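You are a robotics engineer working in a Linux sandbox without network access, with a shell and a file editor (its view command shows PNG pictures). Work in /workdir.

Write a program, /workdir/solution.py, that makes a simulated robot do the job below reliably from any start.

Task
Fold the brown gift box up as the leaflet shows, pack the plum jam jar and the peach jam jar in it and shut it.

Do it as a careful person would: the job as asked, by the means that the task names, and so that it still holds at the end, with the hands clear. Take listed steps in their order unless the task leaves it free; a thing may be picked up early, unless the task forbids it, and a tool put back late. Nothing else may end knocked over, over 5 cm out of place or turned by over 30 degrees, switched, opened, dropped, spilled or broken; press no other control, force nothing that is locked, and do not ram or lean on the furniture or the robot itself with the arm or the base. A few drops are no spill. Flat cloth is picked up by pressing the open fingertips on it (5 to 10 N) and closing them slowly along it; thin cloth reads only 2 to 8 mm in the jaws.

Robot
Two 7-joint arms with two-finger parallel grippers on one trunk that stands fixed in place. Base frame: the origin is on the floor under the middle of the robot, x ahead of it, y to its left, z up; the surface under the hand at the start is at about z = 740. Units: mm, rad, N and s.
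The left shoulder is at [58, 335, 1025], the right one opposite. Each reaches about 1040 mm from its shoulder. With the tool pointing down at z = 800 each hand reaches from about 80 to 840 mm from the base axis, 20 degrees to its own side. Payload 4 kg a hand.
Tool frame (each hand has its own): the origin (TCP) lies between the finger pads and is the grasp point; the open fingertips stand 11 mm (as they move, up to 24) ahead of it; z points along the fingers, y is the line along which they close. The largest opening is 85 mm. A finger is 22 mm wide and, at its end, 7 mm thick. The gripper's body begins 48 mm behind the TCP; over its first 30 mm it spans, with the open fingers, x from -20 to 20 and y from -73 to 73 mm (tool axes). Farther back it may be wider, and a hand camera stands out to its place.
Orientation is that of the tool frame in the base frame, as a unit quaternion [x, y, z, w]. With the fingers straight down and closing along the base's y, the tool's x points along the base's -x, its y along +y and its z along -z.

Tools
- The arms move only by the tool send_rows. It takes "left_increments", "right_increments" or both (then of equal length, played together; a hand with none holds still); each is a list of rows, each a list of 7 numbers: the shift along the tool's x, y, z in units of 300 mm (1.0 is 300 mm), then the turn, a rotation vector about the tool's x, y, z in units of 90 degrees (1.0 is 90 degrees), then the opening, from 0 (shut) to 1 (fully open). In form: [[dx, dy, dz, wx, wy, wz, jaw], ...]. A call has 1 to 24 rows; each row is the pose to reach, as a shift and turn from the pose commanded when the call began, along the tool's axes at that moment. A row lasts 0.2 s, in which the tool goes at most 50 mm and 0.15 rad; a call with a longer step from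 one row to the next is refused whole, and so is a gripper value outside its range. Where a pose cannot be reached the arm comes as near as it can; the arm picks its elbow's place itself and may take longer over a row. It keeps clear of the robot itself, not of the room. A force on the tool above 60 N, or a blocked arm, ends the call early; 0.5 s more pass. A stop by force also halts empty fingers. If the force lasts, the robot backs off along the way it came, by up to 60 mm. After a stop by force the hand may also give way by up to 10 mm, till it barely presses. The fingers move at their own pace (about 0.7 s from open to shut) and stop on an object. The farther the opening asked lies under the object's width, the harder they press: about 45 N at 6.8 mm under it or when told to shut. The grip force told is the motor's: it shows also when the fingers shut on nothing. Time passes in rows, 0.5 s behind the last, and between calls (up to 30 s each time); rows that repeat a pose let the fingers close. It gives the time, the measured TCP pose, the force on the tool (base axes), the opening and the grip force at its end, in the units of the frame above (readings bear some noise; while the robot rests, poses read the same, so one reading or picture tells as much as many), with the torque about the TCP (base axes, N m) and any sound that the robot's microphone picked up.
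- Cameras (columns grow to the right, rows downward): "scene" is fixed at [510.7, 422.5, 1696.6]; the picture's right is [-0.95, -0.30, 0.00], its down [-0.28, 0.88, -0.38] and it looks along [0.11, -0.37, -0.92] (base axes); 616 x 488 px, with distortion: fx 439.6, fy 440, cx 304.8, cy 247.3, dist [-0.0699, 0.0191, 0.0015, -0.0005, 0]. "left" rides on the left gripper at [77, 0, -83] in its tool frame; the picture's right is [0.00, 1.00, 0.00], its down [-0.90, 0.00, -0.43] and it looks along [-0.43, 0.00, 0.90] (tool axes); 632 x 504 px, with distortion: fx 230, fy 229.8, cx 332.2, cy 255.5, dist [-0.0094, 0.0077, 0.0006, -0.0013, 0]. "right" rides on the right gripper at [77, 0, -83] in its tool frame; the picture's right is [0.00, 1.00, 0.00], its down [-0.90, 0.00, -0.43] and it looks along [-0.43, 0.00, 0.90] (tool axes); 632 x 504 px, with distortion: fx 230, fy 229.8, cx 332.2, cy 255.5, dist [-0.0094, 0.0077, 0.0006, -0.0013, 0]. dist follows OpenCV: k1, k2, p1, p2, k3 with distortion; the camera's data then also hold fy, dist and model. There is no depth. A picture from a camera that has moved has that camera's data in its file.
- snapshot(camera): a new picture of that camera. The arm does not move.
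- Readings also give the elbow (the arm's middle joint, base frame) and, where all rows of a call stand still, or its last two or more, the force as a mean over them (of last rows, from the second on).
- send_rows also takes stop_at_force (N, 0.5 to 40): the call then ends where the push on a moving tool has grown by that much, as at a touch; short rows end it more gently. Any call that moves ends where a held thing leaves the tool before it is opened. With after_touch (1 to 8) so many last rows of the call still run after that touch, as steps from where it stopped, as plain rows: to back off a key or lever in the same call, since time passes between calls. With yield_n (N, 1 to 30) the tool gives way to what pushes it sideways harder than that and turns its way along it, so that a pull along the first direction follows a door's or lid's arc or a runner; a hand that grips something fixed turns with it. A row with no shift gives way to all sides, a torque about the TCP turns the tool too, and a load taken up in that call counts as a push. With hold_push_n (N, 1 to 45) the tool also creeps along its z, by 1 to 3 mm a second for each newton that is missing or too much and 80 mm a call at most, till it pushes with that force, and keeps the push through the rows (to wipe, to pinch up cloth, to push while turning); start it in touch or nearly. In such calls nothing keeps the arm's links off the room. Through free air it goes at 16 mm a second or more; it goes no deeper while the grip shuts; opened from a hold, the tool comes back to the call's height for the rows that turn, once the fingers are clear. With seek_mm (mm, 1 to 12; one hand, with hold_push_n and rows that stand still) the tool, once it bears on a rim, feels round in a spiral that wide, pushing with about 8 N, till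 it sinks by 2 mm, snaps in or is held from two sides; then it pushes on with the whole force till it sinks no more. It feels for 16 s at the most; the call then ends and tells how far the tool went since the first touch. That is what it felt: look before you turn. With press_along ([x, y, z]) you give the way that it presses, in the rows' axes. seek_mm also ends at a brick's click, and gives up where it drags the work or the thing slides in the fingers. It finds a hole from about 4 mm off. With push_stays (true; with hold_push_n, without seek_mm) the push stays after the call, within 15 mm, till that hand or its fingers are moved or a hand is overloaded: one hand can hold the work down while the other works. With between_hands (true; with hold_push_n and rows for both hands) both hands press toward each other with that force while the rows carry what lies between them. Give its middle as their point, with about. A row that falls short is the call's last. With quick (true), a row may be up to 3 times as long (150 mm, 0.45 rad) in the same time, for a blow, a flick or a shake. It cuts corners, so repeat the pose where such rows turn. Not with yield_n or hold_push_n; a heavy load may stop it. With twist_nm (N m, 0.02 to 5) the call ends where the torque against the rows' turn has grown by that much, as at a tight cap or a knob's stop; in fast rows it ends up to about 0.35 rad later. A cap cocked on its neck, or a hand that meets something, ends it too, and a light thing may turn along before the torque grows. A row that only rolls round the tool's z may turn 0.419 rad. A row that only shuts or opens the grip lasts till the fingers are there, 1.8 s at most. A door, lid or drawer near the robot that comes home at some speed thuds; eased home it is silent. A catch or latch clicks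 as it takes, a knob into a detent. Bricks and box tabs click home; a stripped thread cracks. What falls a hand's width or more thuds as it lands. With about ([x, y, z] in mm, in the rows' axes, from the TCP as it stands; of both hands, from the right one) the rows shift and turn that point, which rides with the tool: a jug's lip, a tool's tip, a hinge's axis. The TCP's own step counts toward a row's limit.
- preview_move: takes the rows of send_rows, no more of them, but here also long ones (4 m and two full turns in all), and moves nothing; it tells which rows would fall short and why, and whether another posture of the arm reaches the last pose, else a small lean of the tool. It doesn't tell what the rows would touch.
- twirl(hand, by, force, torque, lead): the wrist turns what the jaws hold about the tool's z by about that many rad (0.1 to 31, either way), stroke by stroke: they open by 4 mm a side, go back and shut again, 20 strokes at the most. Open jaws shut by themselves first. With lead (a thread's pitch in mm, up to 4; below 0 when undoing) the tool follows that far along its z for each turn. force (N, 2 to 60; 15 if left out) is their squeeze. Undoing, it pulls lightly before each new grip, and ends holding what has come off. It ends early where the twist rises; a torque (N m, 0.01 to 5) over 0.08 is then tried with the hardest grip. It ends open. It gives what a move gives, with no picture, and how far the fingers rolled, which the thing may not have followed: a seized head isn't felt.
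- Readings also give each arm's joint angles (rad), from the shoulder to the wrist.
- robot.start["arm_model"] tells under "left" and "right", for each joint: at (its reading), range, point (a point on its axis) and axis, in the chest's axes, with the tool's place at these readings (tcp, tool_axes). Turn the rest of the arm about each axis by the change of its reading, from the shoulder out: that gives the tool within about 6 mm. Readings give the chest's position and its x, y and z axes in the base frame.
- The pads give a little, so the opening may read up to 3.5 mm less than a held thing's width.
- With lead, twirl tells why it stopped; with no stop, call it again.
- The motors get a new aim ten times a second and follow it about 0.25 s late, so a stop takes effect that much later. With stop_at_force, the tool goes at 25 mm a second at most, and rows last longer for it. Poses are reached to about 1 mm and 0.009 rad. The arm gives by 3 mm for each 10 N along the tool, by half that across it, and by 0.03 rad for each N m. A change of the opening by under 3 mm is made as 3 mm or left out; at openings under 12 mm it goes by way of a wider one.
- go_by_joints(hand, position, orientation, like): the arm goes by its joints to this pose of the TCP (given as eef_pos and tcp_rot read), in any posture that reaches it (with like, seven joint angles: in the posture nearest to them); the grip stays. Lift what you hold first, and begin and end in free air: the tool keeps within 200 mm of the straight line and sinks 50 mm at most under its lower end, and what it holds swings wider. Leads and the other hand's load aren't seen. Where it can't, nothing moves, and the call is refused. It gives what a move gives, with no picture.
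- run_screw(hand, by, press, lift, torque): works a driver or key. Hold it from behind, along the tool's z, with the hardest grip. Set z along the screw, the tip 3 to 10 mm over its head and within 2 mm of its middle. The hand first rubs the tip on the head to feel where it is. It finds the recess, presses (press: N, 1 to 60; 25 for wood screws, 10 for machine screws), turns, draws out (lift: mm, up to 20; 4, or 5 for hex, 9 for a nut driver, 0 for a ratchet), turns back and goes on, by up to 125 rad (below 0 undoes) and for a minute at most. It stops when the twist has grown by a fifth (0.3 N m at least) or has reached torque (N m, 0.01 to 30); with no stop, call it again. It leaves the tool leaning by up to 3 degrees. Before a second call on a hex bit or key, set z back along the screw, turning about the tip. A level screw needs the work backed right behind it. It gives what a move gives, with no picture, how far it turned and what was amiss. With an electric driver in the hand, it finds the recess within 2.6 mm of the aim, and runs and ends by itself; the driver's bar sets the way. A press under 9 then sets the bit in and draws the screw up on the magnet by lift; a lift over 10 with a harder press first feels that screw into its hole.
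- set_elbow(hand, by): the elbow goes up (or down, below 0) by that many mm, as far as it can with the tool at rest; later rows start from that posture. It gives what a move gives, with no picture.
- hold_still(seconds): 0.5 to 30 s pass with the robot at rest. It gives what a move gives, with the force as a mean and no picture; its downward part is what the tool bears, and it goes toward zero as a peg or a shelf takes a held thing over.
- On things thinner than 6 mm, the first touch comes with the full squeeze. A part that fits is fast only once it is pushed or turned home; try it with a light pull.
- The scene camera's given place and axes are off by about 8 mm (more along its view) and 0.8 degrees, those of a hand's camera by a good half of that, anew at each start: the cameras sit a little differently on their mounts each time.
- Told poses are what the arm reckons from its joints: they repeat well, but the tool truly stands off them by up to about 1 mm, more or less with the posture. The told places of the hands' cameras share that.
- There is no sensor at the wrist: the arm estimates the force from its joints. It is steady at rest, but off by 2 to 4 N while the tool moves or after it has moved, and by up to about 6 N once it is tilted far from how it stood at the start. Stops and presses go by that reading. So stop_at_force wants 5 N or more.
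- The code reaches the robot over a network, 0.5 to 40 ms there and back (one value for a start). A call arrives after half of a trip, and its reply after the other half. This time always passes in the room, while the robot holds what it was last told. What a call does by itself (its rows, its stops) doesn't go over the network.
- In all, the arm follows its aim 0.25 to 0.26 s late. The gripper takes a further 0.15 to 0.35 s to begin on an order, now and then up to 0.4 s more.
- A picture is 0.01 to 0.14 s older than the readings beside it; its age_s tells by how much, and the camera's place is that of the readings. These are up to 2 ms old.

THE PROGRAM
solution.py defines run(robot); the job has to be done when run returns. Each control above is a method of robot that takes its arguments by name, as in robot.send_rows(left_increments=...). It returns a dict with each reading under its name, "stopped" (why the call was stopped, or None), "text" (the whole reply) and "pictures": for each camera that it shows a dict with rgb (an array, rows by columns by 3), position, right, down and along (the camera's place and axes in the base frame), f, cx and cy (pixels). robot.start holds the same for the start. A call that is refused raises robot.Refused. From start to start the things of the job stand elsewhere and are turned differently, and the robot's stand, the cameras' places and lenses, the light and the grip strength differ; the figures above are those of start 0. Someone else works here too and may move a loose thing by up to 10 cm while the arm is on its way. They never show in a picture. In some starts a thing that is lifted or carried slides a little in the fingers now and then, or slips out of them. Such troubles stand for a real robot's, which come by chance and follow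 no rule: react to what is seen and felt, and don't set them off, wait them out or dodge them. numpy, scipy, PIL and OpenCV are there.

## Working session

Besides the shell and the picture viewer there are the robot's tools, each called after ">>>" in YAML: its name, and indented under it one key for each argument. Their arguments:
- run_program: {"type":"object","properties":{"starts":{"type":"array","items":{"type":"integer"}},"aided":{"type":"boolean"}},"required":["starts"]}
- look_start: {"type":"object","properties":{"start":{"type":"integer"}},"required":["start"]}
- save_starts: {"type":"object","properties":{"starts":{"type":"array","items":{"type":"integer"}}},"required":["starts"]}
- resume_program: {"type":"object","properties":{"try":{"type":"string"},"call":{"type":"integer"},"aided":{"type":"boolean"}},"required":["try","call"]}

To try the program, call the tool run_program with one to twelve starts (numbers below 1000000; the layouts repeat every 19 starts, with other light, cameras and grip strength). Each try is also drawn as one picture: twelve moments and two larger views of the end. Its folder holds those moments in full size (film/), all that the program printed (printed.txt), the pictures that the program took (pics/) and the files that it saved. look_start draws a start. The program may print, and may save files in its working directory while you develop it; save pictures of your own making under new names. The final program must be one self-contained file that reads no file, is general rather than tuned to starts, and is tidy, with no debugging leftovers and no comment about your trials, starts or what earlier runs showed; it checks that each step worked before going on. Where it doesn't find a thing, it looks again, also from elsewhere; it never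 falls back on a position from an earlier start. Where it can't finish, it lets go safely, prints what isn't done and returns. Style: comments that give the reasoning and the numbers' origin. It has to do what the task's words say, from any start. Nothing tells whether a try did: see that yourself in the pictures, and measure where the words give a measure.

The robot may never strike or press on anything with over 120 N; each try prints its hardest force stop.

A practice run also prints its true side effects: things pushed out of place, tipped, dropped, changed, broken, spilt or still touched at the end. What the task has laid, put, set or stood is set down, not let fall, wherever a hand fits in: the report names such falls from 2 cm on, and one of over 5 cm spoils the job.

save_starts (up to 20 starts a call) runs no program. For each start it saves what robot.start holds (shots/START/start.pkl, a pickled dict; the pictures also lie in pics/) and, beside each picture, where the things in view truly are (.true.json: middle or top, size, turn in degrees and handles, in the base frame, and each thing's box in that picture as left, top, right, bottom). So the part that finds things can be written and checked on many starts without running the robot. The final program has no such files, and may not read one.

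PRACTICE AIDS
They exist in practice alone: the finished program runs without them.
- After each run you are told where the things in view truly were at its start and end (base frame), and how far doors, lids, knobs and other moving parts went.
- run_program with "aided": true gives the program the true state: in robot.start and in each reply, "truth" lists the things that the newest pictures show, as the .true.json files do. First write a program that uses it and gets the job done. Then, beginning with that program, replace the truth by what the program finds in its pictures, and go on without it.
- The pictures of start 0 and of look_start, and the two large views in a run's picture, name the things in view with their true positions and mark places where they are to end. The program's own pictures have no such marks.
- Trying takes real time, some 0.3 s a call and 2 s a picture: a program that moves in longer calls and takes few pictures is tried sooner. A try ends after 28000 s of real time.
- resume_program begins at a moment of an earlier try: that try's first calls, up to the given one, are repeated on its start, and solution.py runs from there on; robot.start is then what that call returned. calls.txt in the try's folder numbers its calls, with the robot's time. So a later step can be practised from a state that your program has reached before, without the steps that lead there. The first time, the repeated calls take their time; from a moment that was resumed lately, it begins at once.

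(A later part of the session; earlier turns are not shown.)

```bash
cd /workdir && sed -n 330,640p src/e_job.py
```

```text
        self.eyes.box = self.home()

    def start_lift(self, lift, holder, hold):
        """Sets one fingertip down beside an edge while the other hand presses on the bottom."""
        self.approach({holder: hold.back(3), lift.hand: lift.beside(3)})
        self.holding[holder] = hold, 0
        push = DOWN + 0.33 * hold.R[:, 2] * (1, 1, 0)
        self.rig.play({holder: [self.rig.loaded(holder, hold, f * push) for f in (21, 35)],
                       lift.hand: [lift.beside(-1), lift.beside(-3)]})

    def front_wall(self):
        def stroke():
            lift = EdgeLift(self.rig, self.box, 'right', 'front', 61.5, 25 * RIGHT, -RIGHT)
            self.start_lift(lift, 'left', self.box.tip((0, 40, 7.6), lean(0, 25), BACK))
            lift.lift(10)
            lift.bend(139, 4, DWELL)

        self.attempt('fold up the front wall', lambda: self.fold('front') > 70, stroke, HANDS, {'front': 80})

    def back_wall(self):
        """The lid hides the back wall's edge, so the wall is swung by its left ear."""
        ear = 'back ear', -1

        def raise_ear():
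            lift = EdgeLift(self.rig, self.box, 'left', ear, 48, 25 * BACK, BACK)
            self.start_lift(lift, 'right', self.box.tip((30, 0, 6.8), lean(20, 0), -RIGHT))
            lift.lift(8)
            lift.bend(118, 2, 0.5)

        def grip(wall, angle):
            folds = {'back': wall, ear: angle}
            hinge, out, _ = crease(ear, folds)
            along = crease('back', folds)[1]
            return pinch(self.box, hinge + 17 * out + 28 * along, -cosd(27) * out - sind(27) * along,
                         cosd(27) * along - sind(27) * out)

        def swing_wall():
            self.attempt('raise a back ear', lambda: self.fold('back') > 45 or self.fold(ear) > 35,
                         raise_ear, HANDS, {ear: 62})
            wall, angle = self.fold('back'), self.fold(ear)
            self.take('left', 'the back ear', lambda: closing(grip(wall, angle), 22), (1.5, 6), back=45)
            # The ear is turned flat and then outward on the way, to stay clear of the bottom.
            ears = [wall, max(90, wall + 10), 135, 154], [angle, 0, -15, -36]
            self.rig.go('left', *[grip(a, np.interp(a, *ears)) for a in steps(wall, 154, 6)])
            self.rig.wait(8)
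            self.rig.go('left', *[grip(a, np.interp(a, [90, 135, 154], [0, -15, -36])) for a in steps(154, 88, 6)])
            self.holding['left'] = grip(88, 0), 22

        self.attempt('fold up the back wall', lambda: self.fold('back') > 82, swing_wall, HANDS,
                     {'back': 88, ear: 7, ('back ear', 1): -17})

    # ---- the tray

    def sweep(self, hand, way, away, back=60):
        """Runs a fingertip along a stroke, dwells, and comes back behind the flap."""
        self.approach({hand: way[0][1]}, back)
        self.rig.go(hand, *[pose for _, pose in way[1:]], step=12)
        self.rig.wait(DWELL)
        home = [pose for angle, pose in way[::-1] if angle > 80]
        self.rig.go(hand, *home, home[-1].moved(self.box.R @ away))

    def fold_ears(self, hand, top, least):
        """The back ear goes first, since its stroke would brush a folded front ear."""
        side = SIDE[hand]
        for wall in ('back', 'front'):
            ear = wall + ' ear', side
            self.attempt(f'fold in the {hand} {wall} ear', lambda: self.fold(ear) > least,
                         lambda: self.sweep(hand, ear_stroke(self.box, side, wall, self.fold(ear), top), 15 * side * RIGHT),
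                         [hand], {wall: self.fold(wall), ear: 0.57 * top}, 2, lambda: self.fold(ear) > least - 14)

    def right_ears(self):
        """With these two ears pinched together, one hand holds both long walls upright. They are
        held at 88 degrees: from 91 on, a side's inner wall no longer passes between them."""
        def front_wall(angle=88):
            hinge, out, _ = crease('front', {'front': angle})
            return pinch(self.box, hinge + 40 * out - 42 * RIGHT, sind(30) * RIGHT - cosd(30) * out, RIGHT)

        def ears(y, z, jaw):
            """Open fingers stand a little farther out, where the ears' ends rest."""
            return self.box.tip((90 + jaw / 7, y, z), lean(0, -20), FRONT, max(jaw, CARD)).opened(jaw)

        def back_ear(wall, jaw):
            return ears(28, 32, jaw).about(self.box.world(54 * BACK), self.box.R @ RIGHT, wall - 90)

        def stand_back_wall():
            """The ear's stroke has pushed the wall out; let go from 93 degrees, it rests at 88."""
            self.take('right', 'the back ear', lambda: [back_ear(self.fold('back'), jaw) for jaw in (44, 28, 14, 0)], (1.5, 6))
            self.rig.go('right', *[back_ear(a, 0) for a in steps(self.fold('back'), 97, 3)])
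            self.rig.wait(2)
            self.holding['right'] = back_ear(90, 0), 30

        self.take('left', 'the front wall', lambda: [front_wall(self.fold('front')).opened(26)]
                  + [front_wall(self.fold('front'))] * 3 + [front_wall()], (1.5, 6))
        # The lid is up and needs no room any more, so the box can stand where the arms work best.
        self.eyes.box = Frame(np.clip(self.edge + 130, 495, 525), WORK_Y)
        self.eyes.folds['front'] = 88
        self.holding['left'] = front_wall(), 26
        self.rig.go('left', front_wall(), step=12)
        self.press('left', front_wall(), 20)
        self.look()
        self.fold_ears('right', 143, 62)
        self.attempt('stand the back wall up', lambda: self.fold('back') > 85, stand_back_wall, ['right'],
                     {'back': 88}, enough=lambda: self.fold('back') > 82)
        # The fingertips stand on the bottom, so that their push does not lean the walls in.
        self.take('right', 'the right ears', lambda: [ears(7, z, jaw) for z, jaw in (
            (14, 44), (14, 28), (12, 16), (6, 16), (6, 16), (6, 0))], (1.5, 8), 20)
        self.withdraw('left')
        self.look()

    def side_wall(self, hand):
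        """Folds in the ears, rolls the side's flap over them and presses its tabs home."""
        side, holder, rig = SIDE[hand], OTHER[hand], self.rig
        outer, clicks = ('outer', side), rig.clicks
        rolled = {outer: 89.6, ('top', side): 82, ('inner', side): 98}

        def clicked():
            return rig.clicks >= clicks + 2

        def standing():
            """Only its hooked inner wall keeps the outer one this steep."""
            return clicked() or self.fold(outer) > 78

        def get_under():
            # An ear that rests under 85 degrees wedges the outer wall.
            self.fold_ears(hand, 155, 84)
            hold, way = self.holding[holder][0], roll_stroke(self.box, side)
            # The holder tips the box, so that a finger gets under the flap above any jar.
            tipped = [hold.about(self.box.world((-side * 94, 0, 0)), self.box.R @ (side * FRONT), a)
                      for a in np.linspace(0, 22, 7)]
            self.travel({hand: way[0]})
            rig.go(holder, *tipped)
            try:
                rig.go(hand, way[1], step=20)
            finally:
                rig.go(holder, *tipped[::-1])
                self.press(holder, hold, 20)
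            return way[2:]

        def roll():
            if self.fold(outer) < 30:
                way = get_under()
            else:
                way = curled_stroke(self.box, side)
                self.approach({hand: way[0]}, back=40)
            crimp = crimp_stroke(self.box, side)
            shut = side_wall_hand(self.box, side, 94.7, 28, 9.7, 0, finger=1).opened(0)
            rig.go(hand, *way, *crimp[:8], step=10)
            rig.go(hand, *[pose for pose in crimp[8:] + [shut, shut] for _ in range(2)])
            # The tabs now stand over their slots. The shut fingers drag the inner wall down, slip
            # at some 25 N, and come to bear on the wall's top.
            self.holding[hand] = shut, 30
            for force in (35, 50, 60, 70):
                if not clicked() and rig.force(hand)[2] < 45 and rig.opening(hand) < 14:
                    rig.go(hand, rig.loaded(hand, shut, force * DOWN), step=3)
            self.holding[hand] = rig.pose(hand).opened(0), 30

        def press_home():
            top = self.box.tip((side * 87, -12, 67), lean(0, -14), FRONT)
            self.approach({hand: top.back(2)})
            self.press(hand, top, 40)
            rig.wait(2)

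        self.attempt(f'roll the {hand} side wall', standing, roll, [hand], rolled)
        self.attempt(f'press the {hand} tabs home', clicked, press_home, [hand], rolled, 2, standing)
        self.eyes.lock({**rolled, ('front ear', side): 90, ('back ear', side): 90})

    def left_wall(self):
        if 'right' not in self.holding:
            self.right_ears()
        self.side_wall('left')

    def right_wall(self):
        self.take('left', 'the left wall', lambda: closing(pinch(self.box, (-89.8, 0, 38), lean(0, -14), FRONT, 9.7), 30), (6, 14), 20)
        self.withdraw('right')
        self.look({('front ear', 1): 83, ('back ear', 1): 83})
        self.side_wall('right')
        self.withdraw('left')
        self.look()

    # ---- the jars

    def packed(self):
        """The X of each jar that the last pictures show standing in the box."""
        return [x for x, y, _ in map(self.box.local, self.eyes.lids()) if abs(x) < 75 and abs(y) < 40]

    def pack(self):
        self.attempt('pack the jars', lambda: len(self.packed()) == 2, self.pack_jar, ['right'], tries=7)

    def find_jar(self):
        """Hovers over the nearest jar that stands outside the box. Gives a frame under it whose X
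        is a clear line for the fingers."""
        def outside():
            self.eyes.shoot(['right'])
            lids = [lid for lid in self.eyes.lids() if (np.abs(self.box.local(lid)) > (100, 60, 99)).any()]
            return sorted(lids, key=lambda lid: np.linalg.norm(lid - self.box.world(160 * RIGHT)))

        def clear(frame):
            fingers = frame.world([(-42, 0, 0), (42, 0, 0)])
            return (all(np.linalg.norm((fingers - lid)[:, :2], axis=1).min() > 42 for lid in lids[1:])
                    and (np.abs(self.box.local(fingers)[:, :2]) > (115, 75)).any(1).all())

        for x in (500, 400, 620):
            self.rise(['right'], x)
            lids = outside()
            while lids:
                frames = [Frame(*lids[0][:2], -90 + angle) for angle in (0, 25, -25, 50, -50, 75)]
                jar = next(filter(clear, frames), frames[0])
                self.travel({'right': jar_grip(jar, 0, 0, 90, 72)})
                lids = sorted(outside(), key=lambda lid: np.linalg.norm(lid - jar.origin))
                if lids and np.linalg.norm((lids[0] - jar.origin)[:2]) < 20:
                    return Frame(*lids[0][:2], jar.yaw)
        raise Stuck('a jar is not to be seen')

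    def pack_jar(self):
        """Takes a jar low over the table to the box, and over its wall. The two places in it leave
        18 mm between the jars for a finger."""
        rig, packed = self.rig, self.packed()
        x = -33 if not packed else packed[0] - 66 * np.sign(packed[0])
        jar = self.find_jar()
        rig.go('right', jar_grip(jar, 0, 0, 70, 72), step=15)
        rig.go('right', jar_grip(jar, 0, 0, 24, 72), step=15, stop_at_force=10)
        self.holding['right'] = jar_grip(jar, 0, 0, 24, 0), 72
        rig.go('right', *[jar_grip(jar, 0, 0, 24, 0)] * 3)
        if not 42 < rig.opening('right') < 52:
            raise Missed('the fingers found no jar')
        del self.holding['right']
        rig.carrying = True
        try:
            rig.go('right', jar_grip(jar, 0, 0, 38, 0), jar_grip(self.box, 165, -15, 38, 0), step=30)
            if not self.eyes.look(['left'], {}, False):
                raise Missed('the box is not where it was')
            rig.go('right', rig.aim['right'].moved(67 * UP), jar_grip(self.box, x, -4, 105, 0), step=30)
            self.lower_jar()
        except Missed:
            if rig.opening('right') > 40:
                high = rig.aim['right'].moved((TABLE + 126 - rig.aim['right'].p[2]) * UP)
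                rig.go('right', high, jar_grip(self.box, 165, -15, 105, 0), step=20)
                self.lower_jar()
            raise
        finally:
            rig.carrying = False
            here = rig.aim['right'].opened(56)
            rig.go('right', *[here] * 4, here.moved(25 * UP))

    def lower_jar(self):
        """Goes down till the jar stands, which is with the TCP 45 to 48 mm up unless it has slid."""
        rig = self.rig
        low = rig.aim['right'].moved((TABLE + 38 - rig.aim['right'].p[2]) * UP)
        why = rig.send({'right': line(rig.aim['right'], low, 5)}, stop_at_force=8)
        if rig.pose('right').p[2] > TABLE + 68:
            raise Missed(f'the jar did not come down ({why})')

    # ---- the lid

    def lid_flaps(self):
        def lid():
            hinge, out, _ = crease('lid', {'back': 89})
            return pinch(self.box, hinge + 68 * out + 68 * RIGHT, -cosd(60) * out - sind(60) * RIGHT, out)

        def tuck():
            hinge, out, _ = crease('tuck', {'back': 89, 'tuck': self.fold('tuck') - 3})
            return pinch(self.box, hinge + 37 * out - 46 * RIGHT, sind(80) * RIGHT - cosd(80) * out, -out)

        self.take('right', 'the lid', lambda: closing(lid(), 36), (1.5, 6), 15)
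        self.look()
        self.attempt('fold the tuck flap', lambda: self.fold('tuck') > 70,
                     lambda: self.sweep('left', tuck_stroke(self.box, self.fold('tuck')), 15 * UP, 110), ['left'], {'tuck': 83})
        self.fold_wing('left')
        self.withdraw('right')
        self.look()
        self.take('left', 'the tuck flap', lambda: closing(tuck(), 20), (1.5, 6), 10)
        self.look()
        self.fold_wing('right')
        self.withdraw('left')
        self.look()

    def fold_wing(self, hand):
        side = SIDE[hand]
        wing = 'wing', side
        self.attempt(f'fold in the {hand} wing', lambda: self.fold(wing) > 84,
                     lambda: self.sweep(hand, wing_stroke(self.box, side, self.fold(wing)), 15 * side * RIGHT), [hand], {wing: 87},
                     enough=lambda: self.fold(wing) > 75)

    def shut(self):
        """The tuck flap's end clears the front wall only if the flap is bent past 105 degrees. One
        finger bends it to 118 and so takes the lid down as well; that push is downward and keeps
        the box in place. With the flap's end inside, the jaws open and the other finger goes on."""
        def stroke():
            way = [saddle(self.box, lid, tuck) for lid, tuck in (
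                (0, 66), (0, 80), (3, 88), (8, 96), (15, 104), (22, 112), (30, 118), (38, 118), (46, 118),
                (52, 118), (58, 118), (62, 116), (65, 114))]
            way += [on_lid(self.box, lid, y, jaw) for lid, y, jaw in (
                (66, 1, 51), (68, 1, 58), (70, 1, 65), (73, 1, 72), (76, 1, 79), (80, 1, 85), (85, 0, 85), (90, 0, 85))]
            self.approach({'left': way[0]})
            self.rig.go('left', *[pose for pose in way[1:] for _ in range(2)], step=8)
            self.press('left', way[-1], 14)
            self.rig.wait(2)
            self.rig.go('left', way[-1].back(20), step=5)

        self.attempt('shut the lid', lambda: self.fold('lid') > 85, stroke, ['left'], {'lid': 91, 'tuck': 88})


STEPS = (Job.survey, Job.square_up, Job.front_wall, Job.back_wall, Job.right_ears, Job.left_wall,
         Job.right_wall, Job.pack, Job.lid_flaps, Job.shut)


def run(robot):
    job = Job(robot)
    for step in STEPS:
        step(job)
```

```bash
cd /workdir && cat src/c_fit.py src/d_see.py
```

```text
# --------------------------------------------------------------- fitting the box to pictures

# How card differs from the table in a picture's two channels, and how much such steps scatter.
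LEVEL_CARD, UPRIGHT_CARD, SCATTER = vec(0.08, 0.22), vec(0.28, -0.25), vec(0.06, 0.12)


class View:
    """A picture freed of lens distortion, in two channels: tan, log(red / blue), and light,
    log(brightness). Steps in them do not depend on a camera's gain or colour cast. `mount` is
    how the camera sits off its told place: a shift and a turn in its own axes."""

    def __init__(self, picture, mount):
        self.mount = mount
        self.K = vec([picture['f'], 0, picture['cx']], [0, picture['fy'], picture['cy']], [0, 0, 1])
        self.position = vec(picture['position'])
        self.R = vec([picture[k] for k in ('right', 'down', 'along')]).T
        self.rgb = cv2.undistort(np.float32(picture['rgb']), self.K, vec(picture['dist'])) + 4
        channels = np.log(np.dstack([self.rgb[..., 0] / self.rgb[..., 2], self.rgb.mean(2)]))
        self.channels = cv2.GaussianBlur(channels, (0, 0), 0.7)
        self.blurred = cv2.GaussianBlur(channels, (0, 0), 1.6)
        self.wood = self.bare_wood()
        tan, light = np.moveaxis(self.channels - self.wood, 2, 0)
        self.gold = (tan > 0.65) & (light > -0.7)
        # Gold lids and grey hands may hide card, and count neither for nor against it.
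        plain = (tan > -0.15) & ~self.gold
        self.plain = cv2.erode(np.float32(plain), np.ones((5, 5)))
        # From 1 to -1: how much a pixel looks like card, be it in shade or in full light.
        self.card = plain * np.maximum(np.tanh((tan - 0.15 * light - 0.13) / 0.05),
                                       np.tanh((light + np.minimum(tan, 0.1) - 0.15) / 0.1) / 2)

    def bare_wood(self):
        """Over the middle of the table, dark hands apart, most pixels show wood; more of the rest
        show card, which is more tan, than grey things."""
        pixels = grid(range(4, self.rgb.shape[1], 8), range(4, self.rgb.shape[0], 8), 1)
        spots = self.meet(pixels[..., :2], TABLE)
        tan, light = read(self.blurred, pixels[..., :2])[(np.abs(spots - (570, 100, TABLE)) < (150, 450, 1)).all(-1)].T
        bright = light > np.percentile(light, 80) - 0.5
        wood = np.percentile(tan[bright], 40)
        return vec(wood, np.median(light[bright & (np.abs(tan - wood) < 0.03)]))

    @property
    def eye(self):
        return self.position + self.R @ self.mount[:3]

    @property
    def matrix(self):
        return self.R @ rotation(np.radians(self.mount[3:])) @ self.K.T

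    def project(self, points):
        p = (points - self.eye) @ self.matrix
        return p[..., :2] / np.maximum(p[..., 2:], 1e-3)

    def meet(self, pixels, z):
        """Where the rays through these pixels come down to this height."""
        rays = np.insert(pixels, 2, 1, -1) @ np.linalg.inv(self.matrix)
        return self.eye + rays * (z - self.eye[2]) / np.minimum(rays[..., 2:], -1e-3)


def grid(xs, ys, z):
    return np.dstack(np.broadcast_arrays(vec(xs)[:, None], vec(ys), z))


def read(image, pixels):
    """An image's values at a table of pixels; not a number outside it."""
    return cv2.remap(image, np.float32(pixels), None, cv2.INTER_LINEAR, borderValue=(np.nan,) * 4)


class Outline:
    """Points 6 mm apart round all panels of the flat blank, and the panels' borders as lines."""

    def __init__(self):
        rows, self.borders = [], np.zeros((len(PANELS), 10, 3))
        for k, (_, _, _, corners) in enumerate(PANELS.values()):
            corners = vec(corners)
            for i, (a, b) in enumerate(zip(corners, np.roll(corners, -1, 0))):
                out = unit((b - a)[::-1] * (1, -1))
                out *= np.sign(out @ (a - corners.mean(0)))
                self.borders[k, i] = *out, -out @ a
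                n = int(np.linalg.norm(b - a) / 6)
                rows += [(k, *(a + (b - a) * (j + 1) / (n + 1)), *out) for j in range(n)]
        rows = vec(rows)
        self.panel = rows[:, 0].astype(int)
        self.points = np.c_[rows[:, 1:3], np.full(len(rows), CARD / 2)]
        self.outward = np.c_[rows[:, 3:], np.zeros(len(rows))]


OUTLINE = Outline()


def placements(box, folds):
    """Rotations and shifts of all panels, in the base frame."""
    Rs, shifts = zip(*[placement(name, folds) for name in PANELS])
    return box.R @ vec(Rs), box.world(shifts)


def placed(places, panel, points):
    return np.einsum('nij,nj->ni', places[0][panel], points) + places[1][panel]


class Edges:
    """The points of the outline at which a camera ought to see a step, and those steps."""

    def __init__(self, view, places):
        (Rs, shifts), panel = places, OUTLINE.panel
        eyes = np.einsum('pji,pj->pi', Rs, view.eye - shifts) - CARD / 2 * UP

        def seen_beside(offset):
            """Which panel the ray past each point meets first (-1: none), and how far along."""
            rays = (placed(places, panel, OUTLINE.points + offset * OUTLINE.outward) - view.eye) @ Rs
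            depth = -eyes[:, None, 2] / (rays[..., 2] + 1e-9)
            hits = eyes[:, None] + depth[..., None] * rays + UP
            within = (OUTLINE.borders @ hits.transpose(0, 2, 1)).max(1) <= 0
            depth = np.where(within & (depth > 0), depth, np.inf)
            return np.where(np.isfinite(depth.min(0)), depth.argmin(0), -1), depth.min(0)

        facing = np.sign(eyes[:, 2])
        level = np.clip(facing * Rs[:, 2, 2], 0, 1)[:, None]
        looks = np.vstack([UPRIGHT_CARD + level * (LEVEL_CARD - UPRIGHT_CARD), [0, 0]])
        behind, depth = seen_beside(2)
        cut_shows = ((eyes[panel] - OUTLINE.points) * OUTLINE.outward).sum(1) > 0
        cut_lit = (Rs[panel, 2] * OUTLINE.outward).sum(1) > 0.7
        # Before other card, which may be in shadow, the surest mark is a cut edge that faces up.
        rim = cut_shows & cut_lit & (level[panel, 0] < 0.3) & (behind >= 0) & (depth > 1.02)
        step = (looks[panel] - np.where(rim[:, None], LEVEL_CARD, looks[behind])) / SCATTER
        strength = np.linalg.norm(step, axis=1)
        # Inside corners are left out (depth under 1): soft shadows blur them.
        keep = (seen_beside(-2)[0] == panel) & (strength > 1) & (depth > 1)
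        # Where a dark cut edge shows beside an upright face, the step lies at the far face.
        face = facing[panel] * np.where(cut_shows & ~cut_lit & (level[panel, 0] < 0.7), -1, 1)

        self.view, self.panel, self.rim = view, panel[keep], rim[keep, None]
        self.points = (OUTLINE.points + CARD / 2 * face[:, None] * UP)[keep]
        self.mix = step[keep] / SCATTER / strength[keep, None] ** 2
        self.pixels = view.project(self.placed(places))
        outward = OUTLINE.outward[keep]
        along, out = [view.project(placed(places, self.panel, self.points + d)) - self.pixels
                      for d in (np.cross(outward, UP), outward)]
        length = np.linalg.norm(along, axis=1) + 1e-9
        across = along[:, ::-1] * (1, -1) / length[:, None]
        width = (across * out).sum(1)
        self.across = across * np.sign(width)[:, None]
        # Points that crowd in the picture share their say; faces that are seen edge-on have none.
        facing = np.minimum(np.abs(width) / 0.1, 1)
        self.size = facing / np.maximum(np.exp(-cdist(self.pixels, self.pixels, 'sqeuclidean') / 12) @ facing, 1)
        self.worth = self.size * np.nan_to_num(read(view.plain, self.pixels[None])[0])

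    def placed(self, places):
        return placed(places, self.panel, self.points)

    def response(self, image, pixels, width):
        """The steps across sets of pixels, as shares of those foreseen."""
        inner, outer = [read(image, pixels + s * width * self.across) for s in (-1, 1)]
        return np.nan_to_num(((inner - outer) * self.mix).sum(-1))

    def votes(self, pixels=None):
        """Up to 1 for a point that lies within some 3 pixels of its step, else 0 or less."""
        pixels = self.pixels[None] if pixels is None else pixels
        return np.tanh(2 * self.response(self.view.blurred, pixels - 1.5 * self.rim * self.across, 2.5))

    def match(self, reach):
        """Looks across each point for its step. Gives the pixels found, and their weights."""
        offsets = np.arange(-reach, reach + 0.1, 0.25)[:, None]
        response = self.response(self.view.channels, self.pixels + offsets[..., None] * self.across, 1)
        nearest = (np.tanh(2 * response) * np.exp(-0.5 * (offsets / reach) ** 2)).argmax(0)
        response *= np.abs(offsets - offsets[nearest, 0]) <= 2
        peak = response.max(0)
        mass = np.maximum(response - 0.7 * peak, 1e-12)
        found = (mass * offsets).sum(0) / mass.sum(0)
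        sure = np.clip((peak - 0.12) / 0.25, 0, 1) * (np.abs(found) < reach - 0.5)
        return self.pixels + found[:, None] * self.across, sure * self.worth


def cover(view, places):
    """How much card the picture shows where the panels are, in pixels."""
    drawn = np.zeros(view.card.shape, np.uint8)
    for (_, _, _, corners), R, shift in zip(PANELS.values(), *places):
        pixels = view.project(np.c_[corners, np.full(len(corners), CARD / 2)] @ R.T + shift)
        cv2.fillConvexPoly(drawn, np.int32(16 * np.clip(pixels, -2000, 2000)), 1, shift=4)
    return view.card[drawn > 0].sum()


def agreement(views, box, folds):
    """Points that find their step count for a guess, those that find none count against it.
    Each stands for some 40 pixels of area."""
    places = placements(box, folds)
    return sum((np.maximum(e.votes()[0], 0) - 0.3) @ e.worth + cover(e.view, places) / 40
               for e in (Edges(view, places) for view in views))


def share_seen(views, box, folds, names=PANELS):
    """The share of these panels' edges that the pictures bear out."""
    found = total = 1e-9
    for view in views:
        edges = Edges(view, placements(box, folds))
        worth = edges.worth * np.isin(edges.panel, [list(PANELS).index(name) for name in names])
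        found, total = found + (edges.votes()[0] > 0.35) @ worth, total + worth.sum()
    return found / total


def search_place(views, box, folds, reach, turns, pitch=5, unsure=()):
    """Tries all places on a grid round `box`. Panels that hang on `unsure` folds are left out."""
    def certain(name):
        return name is None or (name not in unsure and certain(PANELS[name][0]))

    offsets = np.arange(-reach, reach + 1, pitch)
    shifts = vec([(x, y, 0) for x in offsets for y in offsets])
    best = -np.inf, box
    for angle in turns:
        frame = Frame(*box.origin[:2], box.yaw + angle)
        places, score = placements(frame, folds), 0
        for view in views:
            edges = Edges(view, places)
            worth = edges.size * vec([certain(name) for name in PANELS])[edges.panel]
            score += edges.votes(view.project(edges.placed(places) + shifts[:, None])) @ worth
        found = score.max(), Frame(*(frame.origin + shifts[score.argmax()])[:2], frame.yaw)
        best = max(best, found, key=lambda entry: entry[0])
    return best[1]


def search_folds(views, box, folds, expected):
    """Sweeps these folds through the angles at which they can rest, from where they were and from
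    where they are expected. A fold that is hidden comes out as expected."""
    def score(guess):
        return agreement(views, box, guess) - sum(min(abs(guess[name] - angle) / 6, 5)
                                                  for name, angle in expected.items())

    results = []
    for guess in ({**folds, **expected}, folds)[:len(expected)]:
        for name in list(expected) * min(2, len(expected)):
            angles = range(0, 93, 3) if PANELS[name][0] == 'base' else range(-30, 102, 3)
            guess = max([guess] + [{**guess, name: a} for a in angles], key=score)
        results.append(guess)
    return max(results, key=score)


def refine(views, box, folds, leeway, reaches, mounts=()):
    """Least squares on the distances to the steps found. `leeway` names the folds that are fitted,
    and how far each may be off. The `mounts` are fitted in place."""
    def state(x):
        for k, mount in enumerate(mounts):
            mount[:] = x[3 + len(leeway) + 6 * k:][:6]
        return Frame(*x[:3]), {**folds, **dict(zip(leeway, x[3:]))}

    def misses(x):
        places = placements(*state(x))
        return np.concatenate([((e.view.project(e.placed(places)) - found) * e.across).sum(1)
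                               for e, (found, _) in zip(edges, matches)])

    x = np.concatenate([[*box.origin[:2], box.yaw], [folds[name] for name in leeway], *mounts])
    guess = np.r_[x[:3 + len(leeway)], np.zeros(6 * len(mounts))]
    stiffness = np.r_[20, 20, 10, list(leeway.values()), [5, 5, 7, 0.45, 0.45, 0.45] * len(mounts)] ** -2.0
    for reach in reaches:
        edges = [Edges(view, placements(*state(x))) for view in views]
        matches = [e.match(reach) for e in edges]
        slopes = np.column_stack([(misses(x + nudge) - misses(x - nudge)) / 0.1
                                  for nudge in 0.05 * np.eye(len(x))])
        for _ in range(5):
            miss = misses(x)
            # Neighbouring points err alike, so each counts as good to 1.5 pixels only.
            weight = np.concatenate([m[1] for m in matches]) / 1.5 ** 2 / (1 + (4 * miss / reach) ** 2)
            x = x - np.linalg.solve((slopes.T * weight) @ slopes + np.diag(stiffness),
                                    (slopes.T * weight) @ miss + stiffness * (x - guess))
    return state(x)
# ------------------------------------------------------------------------------------ seeing

def from_above(view, xs, ys, z):
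    """A picture's tan and light, compared with wood, as if all that it shows lay at this height."""
    return np.moveaxis(read(view.channels, view.project(grid(xs, ys, z))) - view.wood, 2, 0)


def find_lids(view):
    """The places of the jars' lids in a picture. A lid is gold, or white where it mirrors a lamp;
    either way it stands out from what lies above its upper rim and below its lower one."""
    xs, ys = np.arange(200, 850, 2), np.arange(-600, 500, 2)
    spots = grid(xs, ys, TABLE + JAR_HEIGHT)
    steep = view.eye[2] - spots[..., 2] > cosd(33) * np.linalg.norm(view.eye - spots, axis=2)
    upper, lower = [(light + np.maximum(tan - 0.2, 0)) * (steep | (tan > -0.05) | (light < 0))
                    for tan, light in (from_above(view, xs, ys, TABLE + JAR_HEIGHT - depth) for depth in (0, 12))]
    around, score = np.minimum(upper, lower), 0
    for angle in range(0, 360, 15):
        inner, outer = [np.roll(image, np.rint(vec(cosd(angle), sind(angle)) * radius / 2).astype(int), (0, 1))
                        for image, radius in ((upper, JAR_RADIUS - 4), (around, JAR_RADIUS + 4))]
        score += np.nan_to_num(np.tanh((inner - outer) / 0.2)) * (inner > 0.1) / 24
    lids = []
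    while score.max() > 0.7:
        near = np.linalg.norm(spots - spots.reshape(-1, 3)[score.argmax()], axis=2) < 1.5 * JAR_RADIUS
        lids.append(np.average(spots[near], 0, np.maximum(score[near] - 0.9 * score.max(), 0)))
        score[near] = 0
    return lids


def find_room(views):
    """The x of the table's front edge, and that of the nearest thing behind the workplace (the
    leaflet). A spot is free if any of the pictures shows wood or card there."""
    xs, ys = np.arange(150, 1000, 4), np.arange(-200, 450, 4)
    tan, light = np.stack([from_above(view, xs, ys, TABLE) for view in views], 1)
    bright = light > -0.5
    free = (bright & (tan > -0.13)).any(0)
    edge = max(xs[(free.mean(1) < 0.8) & (xs < 480)], default=xs[0]) + 2
    blocked = (bright.any(0) & ~free)[:, np.abs(ys - WORK_Y) < 110].sum(1) > 4
    return edge, min(xs[blocked & (xs > edge + 200)], default=xs[-1])


class Eyes:
    """What the hands' cameras have shown of the box: its place and its folds. The scene camera
    is left out, as its told place is too far off for this work."""

    def __init__(self, robot):
        self.robot, self.mounts = robot, {h: np.zeros(6) for h in HANDS}
        self.box = Frame(520, 100, -70)
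        self.folds = {name: 0.0 for name in PANELS if name != 'base'}
        self.locked, self.views = set(), []

    def shoot(self, hands):
        self.views = [View(self.robot.snapshot(camera=h)['pictures'][h], self.mounts[h]) for h in hands]
        return self.views

    def find_blank(self, views):
        """Searches the table for the flat blank. Tells whether it was found."""
        box = search_place(views, Frame(520, 100), self.folds, 256, range(-180, 180, 4), 8)
        self.box = refine(views, box, self.folds, {}, (14, 8, 4))[0]
        return share_seen(views, self.box, self.folds) > 0.5

    def calibrate(self, views):
        """Fits the blank's place together with how the cameras sit on their mounts."""
        self.box = refine(views, self.box, self.folds, {}, (14, 8, 4, 3, 3), list(self.mounts.values()))[0]
        return min(share_seen([view], self.box, self.folds) for view in views) > 0.6

    def lock(self, angles):
        """These folds can no longer move."""
        self.folds.update(angles)
        self.locked |= set(angles)

    def fit(self, expected, reach, swing):
        """The best fit to the last pictures within this reach (mm) and swing (degrees)."""
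        views, folds = self.views, self.folds
        box = search_place(views, self.box, folds, reach, range(-swing, swing + 1, 2), 5, expected)
        box = refine(views, box, {**folds, **expected}, {}, (5, 3))[0]
        if expected:
            folds = search_folds(views, box, folds, expected)
        leeway = {name: 5 if name in expected else 3 if abs(angle) > 8 else 1
                  for name, angle in folds.items() if name not in self.locked}
        return refine(views, box, folds, leeway, (4, 3, 3))

    def look(self, hands, expected, held):
        """Takes pictures and fits the box to them. `expected` holds the folds that have been
        worked on, at the angles they should have now. Tells whether the box was found."""
        views, fits = self.shoot(hands), []
        loose = {name: angle for name, angle in self.folds.items() if name not in self.locked}
        expected = {name: angle for name, angle in expected.items() if name in loose}
        # A good fit bears out 0.85 of the edges or more. Short of that, the box may have been
        # moved, or some other fold disturbed.
        searches = [(expected, 25, 12), (expected, 130, 40), ({**loose, **expected}, 25, 12)]
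        for search in searches[::2] if held else searches:
            fits.append(self.fit(*search))
            best = max(fits, key=lambda fit: agreement(views, *fit))
            if share_seen(views, *best) > 0.78:
                break
        found = held or share_seen(views, *best) > 0.65
        if found:
            self.box, self.folds = best
        return found

    def moved(self, hands):
        """Whether new pictures show the box away from where it was last seen."""
        views = self.shoot(hands)
        box = search_place(views, self.box, self.folds, 20, (-6, -3, 0, 3, 6), 4)
        box = refine(views, box, self.folds, {}, (6, 4))[0]
        return (share_seen(views, box, self.folds) < 0.6 or abs(box.yaw - self.box.yaw) > 4
                or np.linalg.norm(box.origin - self.box.origin) > 7)

    def lids(self):
        """The jars in the last pictures, each once."""
        lids = []
        for lid in (lid for view in self.views for lid in find_lids(view)):
            if all(np.linalg.norm(lid - other) > 30 for other in lids):
                lids.append(lid)
        return lids
```

```bash
cd /workdir && ls; ls runs | tail -12; cat dev/lg.sh; bash dev/lg.sh 051_start38 | head -120
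```

```text
dev
pics
runs
shots
solution.py
src
start0
view
049_start2
049_start4
049_start5
049_start8
050_start0
050_start4
051_start38
051_start40
051_start43
051_start46
051_start49
051_start50
#!/bin/bash
# lg.sh RUN [from-pattern] : the log of a run, shortened
f=$(ls /workdir/runs/$1*/log.txt | awk '{print length, $0}' | sort -n | head -1 | cut -d' ' -f2)
sed -n "/${2:-STEP}/,/${3:-DONE}/p" $f | sed 's/stopped in row \([0-9]*\) *\((.*hand)\)\?: the \(.\{22\}\).*/STOP\1 \3/' | cut -c1-150
STEP 0 survey [0] t=0
  survey[7] (524 159 -51) err(3.9 -2.2 0.3) sh98
  calibrate[13] (523 161 -51) err(1.4 -1.1 0.1) sh98
STEP 1 square_up [13] t=35 400 838
  look[21] (504 218 -77) err(1.0 -1.1 0.1) sh98
  look[29] (503 223 -84) err(1.2 -1.2 0.0) sh99
  look[37] (503 224 -85) err(1.1 -1.3 -0.1) sh100
STEP 2 front_wall [37] t=82
  look[49] (503 224 -85) err(1.5 -0.8 0.0) sh99 FRO=78/79
STEP 3 back_wall [49] t=112
  look[61] (502 224 -85) err(1.4 -1.0 -0.0) sh98 lBE=59/64
  look[72] (488 232 -94) err(1.4 -0.6 0.1) sh94 BAC=88/88 lBE=7/7 rBE=-16/-15
STEP 4 right_ears [72] t=168
  look[79] (524 225 -90) err(1.3 -0.8 -0.1) sh94
  look[86] (522 227 -90) err(1.7 -0.9 -0.0) sh94 BAC=79/79 rBE=77
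  look[93] (523 227 -90) err(1.5 -0.6 0.1) sh97 FRO=88/88 rFE=82/80
  look[101] (523 226 -90) err(1.2 -0.5 -0.0) sh96 BAC=87/87
  look[107] (523 226 -90) err(1.0 -0.8 0.1) sh88 rFE=82/89 rBE=77/89
STEP 5 left_wall [107] t=263
  look[114] (523 226 -91) err(1.2 -0.8 0.0) sh86 BAC=88/88 lBE=88 rFE=82/89 rBE=78/89
  look[121] (525 226 -91) err(1.1 -0.5 0.0) sh90 FRO=88/88 lFE=91 rBE=79/89
   NOTE[130] heard: click, click
  look[133] (524 225 -90) err(2.3 -0.8 0.2) sh90 lO=89/90 lT=92/81 lI=97 rBE=81/89
STEP 6 right_wall [133] t=339
  look[140] (524 225 -91) err(1.7 -0.5 0.0) sh93 rFE=83 rBE=78
  look[147] (525 225 -90) err(1.7 -0.2 0.1) sh89 BAC=89/88 rBE=88
  look[157] (525 225 -91) err(1.6 -0.2 -0.0) sh92 FRO=89/89 rFE=89
   NOTE[163] STOP19 held thing left the to
   NOTE[167] heard: click, click
  look[170] (523 225 -91) err(0.5 -0.2 0.0) sh90 rO=89/90 rT=82/83 rI=98
  look[174] (524 223 -91) err(1.6 -0.6 -0.1) sh95
STEP 7 pack [174] t=451
  lids[174] / [ 575 -193  763] [ 650 -180  763]
  lids[179] [ 574 -193] [ 648 -181] / [ 575 -193  763] [ 650 -180  763]
  lids[181] [ 575 -193] [ 646 -181] / [ 575 -193  763] [ 650 -180  763]
  look[186] (524 222 -91) err(2.0 -0.5 0.0) sh93
   NOTE[188] STOP18 force on the tool chan
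  look[192] (524 223 -91) err(1.9 -0.6 -0.0) sh94
  lids[192] [518 255] / [520 256 766] [ 650 -180  763]
  lids[194] [ 648 -181] / [520 256 766] [ 650 -180  763]
  lids[196] [ 650 -181] / [520 256 766] [ 650 -180  763]
  look[201] (524 222 -91) err(2.0 -0.6 0.1) sh94
   NOTE[203] STOP18 force on the tool chan
  look[207] (524 223 -91) err(1.7 -0.7 -0.0) sh95
  lids[207] [518 255] [520 186] / [520 256 766] [521 189 766]
STEP 8 lid_flaps [207] t=524
  look[213] (523 223 -91) err(1.9 -0.7 -0.1) sh93
  look[220] (522 223 -90) err(1.4 -0.7 0.0) sh96 TUC=85/83
  look[227] (523 223 -90) err(1.8 -0.6 0.1) sh96 lW=88/86
  look[230] (523 223 -90) err(1.7 -0.8 0.2) sh95
  look[238] (524 223 -91) err(1.5 -0.1 0.0) sh95
  look[245] (524 223 -91) err(1.5 -0.4 -0.2) sh92 rW=86/86
  look[249] (523 223 -91) err(1.6 -0.7 0.1) sh94
STEP 9 shut [249] t=629
  look[261] (522 223 -91) err(1.5 -0.8 0.2) sh95 LID=92/91 TUC=88
DONE 658.4 clicks 4
```

```bash
cd /workdir && cat dev/b.py dev/m.py dev/tr.py dev/v.py; cat */051_start49/log.txt; cat */051_start49/calls.txt | cut -c1-200
```

```text
#!/usr/bin/env python3
# b.py [-s (stub eyes)] [-r run step] [-l last] [-f final] [-x extra]
import argparse,glob,base64,pickle,os
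ap=argparse.ArgumentParser(); ap.add_argument('-s',action='store_true'); ap.add_argument('-f',action='store_true'); ap.add_argument('-r',nargs=2); ap.add_argument('-k'); ap.add_argument('-l',type=int,default=99); ap.add_argument('-x'); ap.add_argument('-o',default='/workdir/solution.py')
a=ap.parse_args(); res=None
if a.r:
    f=sorted(glob.glob('/workdir/runs/%s*/state_%s.pkl'%tuple(a.r)),key=len)[0]; raw=open(f,'rb').read()
    if a.k:
        st=pickle.loads(raw); L=pickle.load(open(os.path.dirname(f)+'/look_%03d.pkl'%int(a.k),'rb')); st['n']=int(a.k); st['eyes']['box']=('Frame',*L['box']); st['eyes']['folds']=L['folds']; st['fresh']=True; raw=pickle.dumps(st)
    res=base64.b64encode(raw).decode(); print(f,'call',pickle.loads(raw)['n'])
src=''.join(open(f).read() for f in sorted(glob.glob('/workdir/src/[a-e]_*.py')))
if not a.f: src+='\nSTUB=%r; LAST=%d; RESUME=%r\n'%(a.s,a.l,res)+open('/workdir/src/z_dev.py').read()+(open(a.x).read() if a.x else '')
open(a.o,'w').write(src)
import sys; sys.path.insert(0,'/workdir/dev')
from vis import *
import argparse
ap=argparse.ArgumentParser(); ap.add_argument('-r',default=None); ap.add_argument('-s',type=float,default=0.75); ap.add_argument('-c',type=int,default=3); ap.add_argument('-f',action='store_true'); ap.add_argument('-o',default='a'); ap.add_argument('sel',nargs='*')
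a=ap.parse_args()
d=sorted(glob.glob('/workdir/runs/*'))[-1] if a.r is None else sorted(glob.glob('/workdir/runs/%s*'%a.r),key=len)[0]
fs=sorted(glob.glob(d+('/film/*.png' if a.f else '/pics/*.png')))
if not a.f: fs=[f for f in fs if not os.path.basename(f).startswith('000')]
if a.sel:
    out=[]
    for s in a.sel:
        out+= eval('fs[%s]'%s) if ':' in s else [fs[int(s)]]
    fs=out
print(d,[os.path.basename(f) for f in fs])
montage(fs,'/workdir/view/%s.png'%a.o,a.c,a.s)
import sys,pickle,numpy as np,glob
from scipy.spatial.transform import Rotation as Ro
np.set_printoptions(suppress=True,linewidth=200,precision=1)
d=sorted(glob.glob('/workdir/runs/%s*'%sys.argv[1]))[0]; a,b=int(sys.argv[2]),int(sys.argv[3]); hs=sys.argv[4] if len(sys.argv)>4 else 'lr'
for n,name,t,r in pickle.load(open(d+'/trace.pkl','rb')):
    if a<=n<=b:
        for h in ('left','right'):
            if h[0] in hs:
                R=Ro.from_quat(r[h+'_tcp_rot']).as_matrix()
                print(n,name[:4],t,h[0],np.array(r[h+'_eef_pos']),'z',np.round(R[:,2],2).tolist(),'F',np.round(r[h+'_force']).tolist(),'o',r[h+'_opening'],'q',np.round(r[h+'_joint angles'],2).tolist())
import glob,pickle,time,sys,os
for f in sorted(glob.glob('/workdir/src/[a-e]_*.py')): exec(compile(open(f).read(),f,'exec'))
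np.set_printoptions(suppress=True, linewidth=220, precision=2)
_z=open('/workdir/src/z_dev.py').read(); exec(_z[:_z.index('import builtins')])
def looks(run): return [(int(f[-7:-4]),pickle.load(open(f,'rb'))) for f in sorted(glob.glob('/workdir/runs/%s/look_*.pkl'%run))]
def views_of(L,mounts): return [View(p,mounts[c]) for s in L["shots"] for c,p in s["pictures"].items() if c!="scene"]
def zero(): return {c:np.zeros(6) for c in ('left','right','scene')}
def draw(view,box,folds,crop=None,s=2,reach=3,tag=''):
    im=cv2.resize(np.clip(view.rgb[...,::-1]-4,0,255).astype(np.uint8),None,fx=s,fy=s,interpolation=cv2.INTER_CUBIC)
    e=Edges(view,placements(box,folds)); sup=e.votes()[0]-.25
    for p,u,w in zip(e.pixels,sup,e.worth): cv2.circle(im,tuple(np.int32((p+.5)*s*16-8)),20,(255,100,0) if w<.2 else (0,200,0) if u>0.1 else (0,0,255),-1,cv2.LINE_AA,4)
    im=im[::-1,::-1]
    if crop: im=im[crop[0]*s:crop[1]*s,crop[2]*s:crop[3]*s]
    im=im.copy(); cv2.putText(im,tag,(5,20),0,0.6,(255,0,0),2)
    return im
def sheet(ims,cols,out='/workdir/view/a.png'):
    h=max(i.shape[0] for i in ims); w=max(i.shape[1] for i in ims)
    ims=[cv2.copyMakeBorder(i,0,h-i.shape[0],0,w-i.shape[1],0) for i in ims]
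    while len(ims)%cols: ims.append(ims[0]*0)
    cv2.imwrite(out,np.vstack([np.hstack(ims[i:i+cols]) for i in range(0,len(ims),cols)]))
np.set_printoptions(precision=2)
def load(run,n):
    L=pickle.load(open(glob.glob('/workdir/runs/%s/look_%03d.pkl'%(run,n))[0],'rb')); return L,views_of(L,L['mounts'])
def curve(V,box,f,name,angles):
    out=[]
    for a in angles:
        pl=placements(box,{**f,name:a}); E=[Edges(v,pl) for v in V]
        out.append('%d:%.0f+%.0f'%(a,sum((np.maximum(e.votes()[0],0)-.3)@e.worth for e in E),sum(cover(v,pl) for v in V)/40))
    print(name,' '.join(out))
STEP 0 survey [0] t=0
   NOTE[3] the right forearm leant on something, up to 53 N
   NOTE[3] hardest press of base, trunk or arm so far: 45 N
   NOTE[3] stopped in row 19 (right hand): the arm was blocked; the commanded pose is now the measured one
FAILED Missed('stopped in row 19 (right hand): the arm was blocked; the commanded pose is now the measured one') [3]
1 2.0 s go_by_joints
2 3.8 s go_by_joints
3 8.1 s send_rows
```

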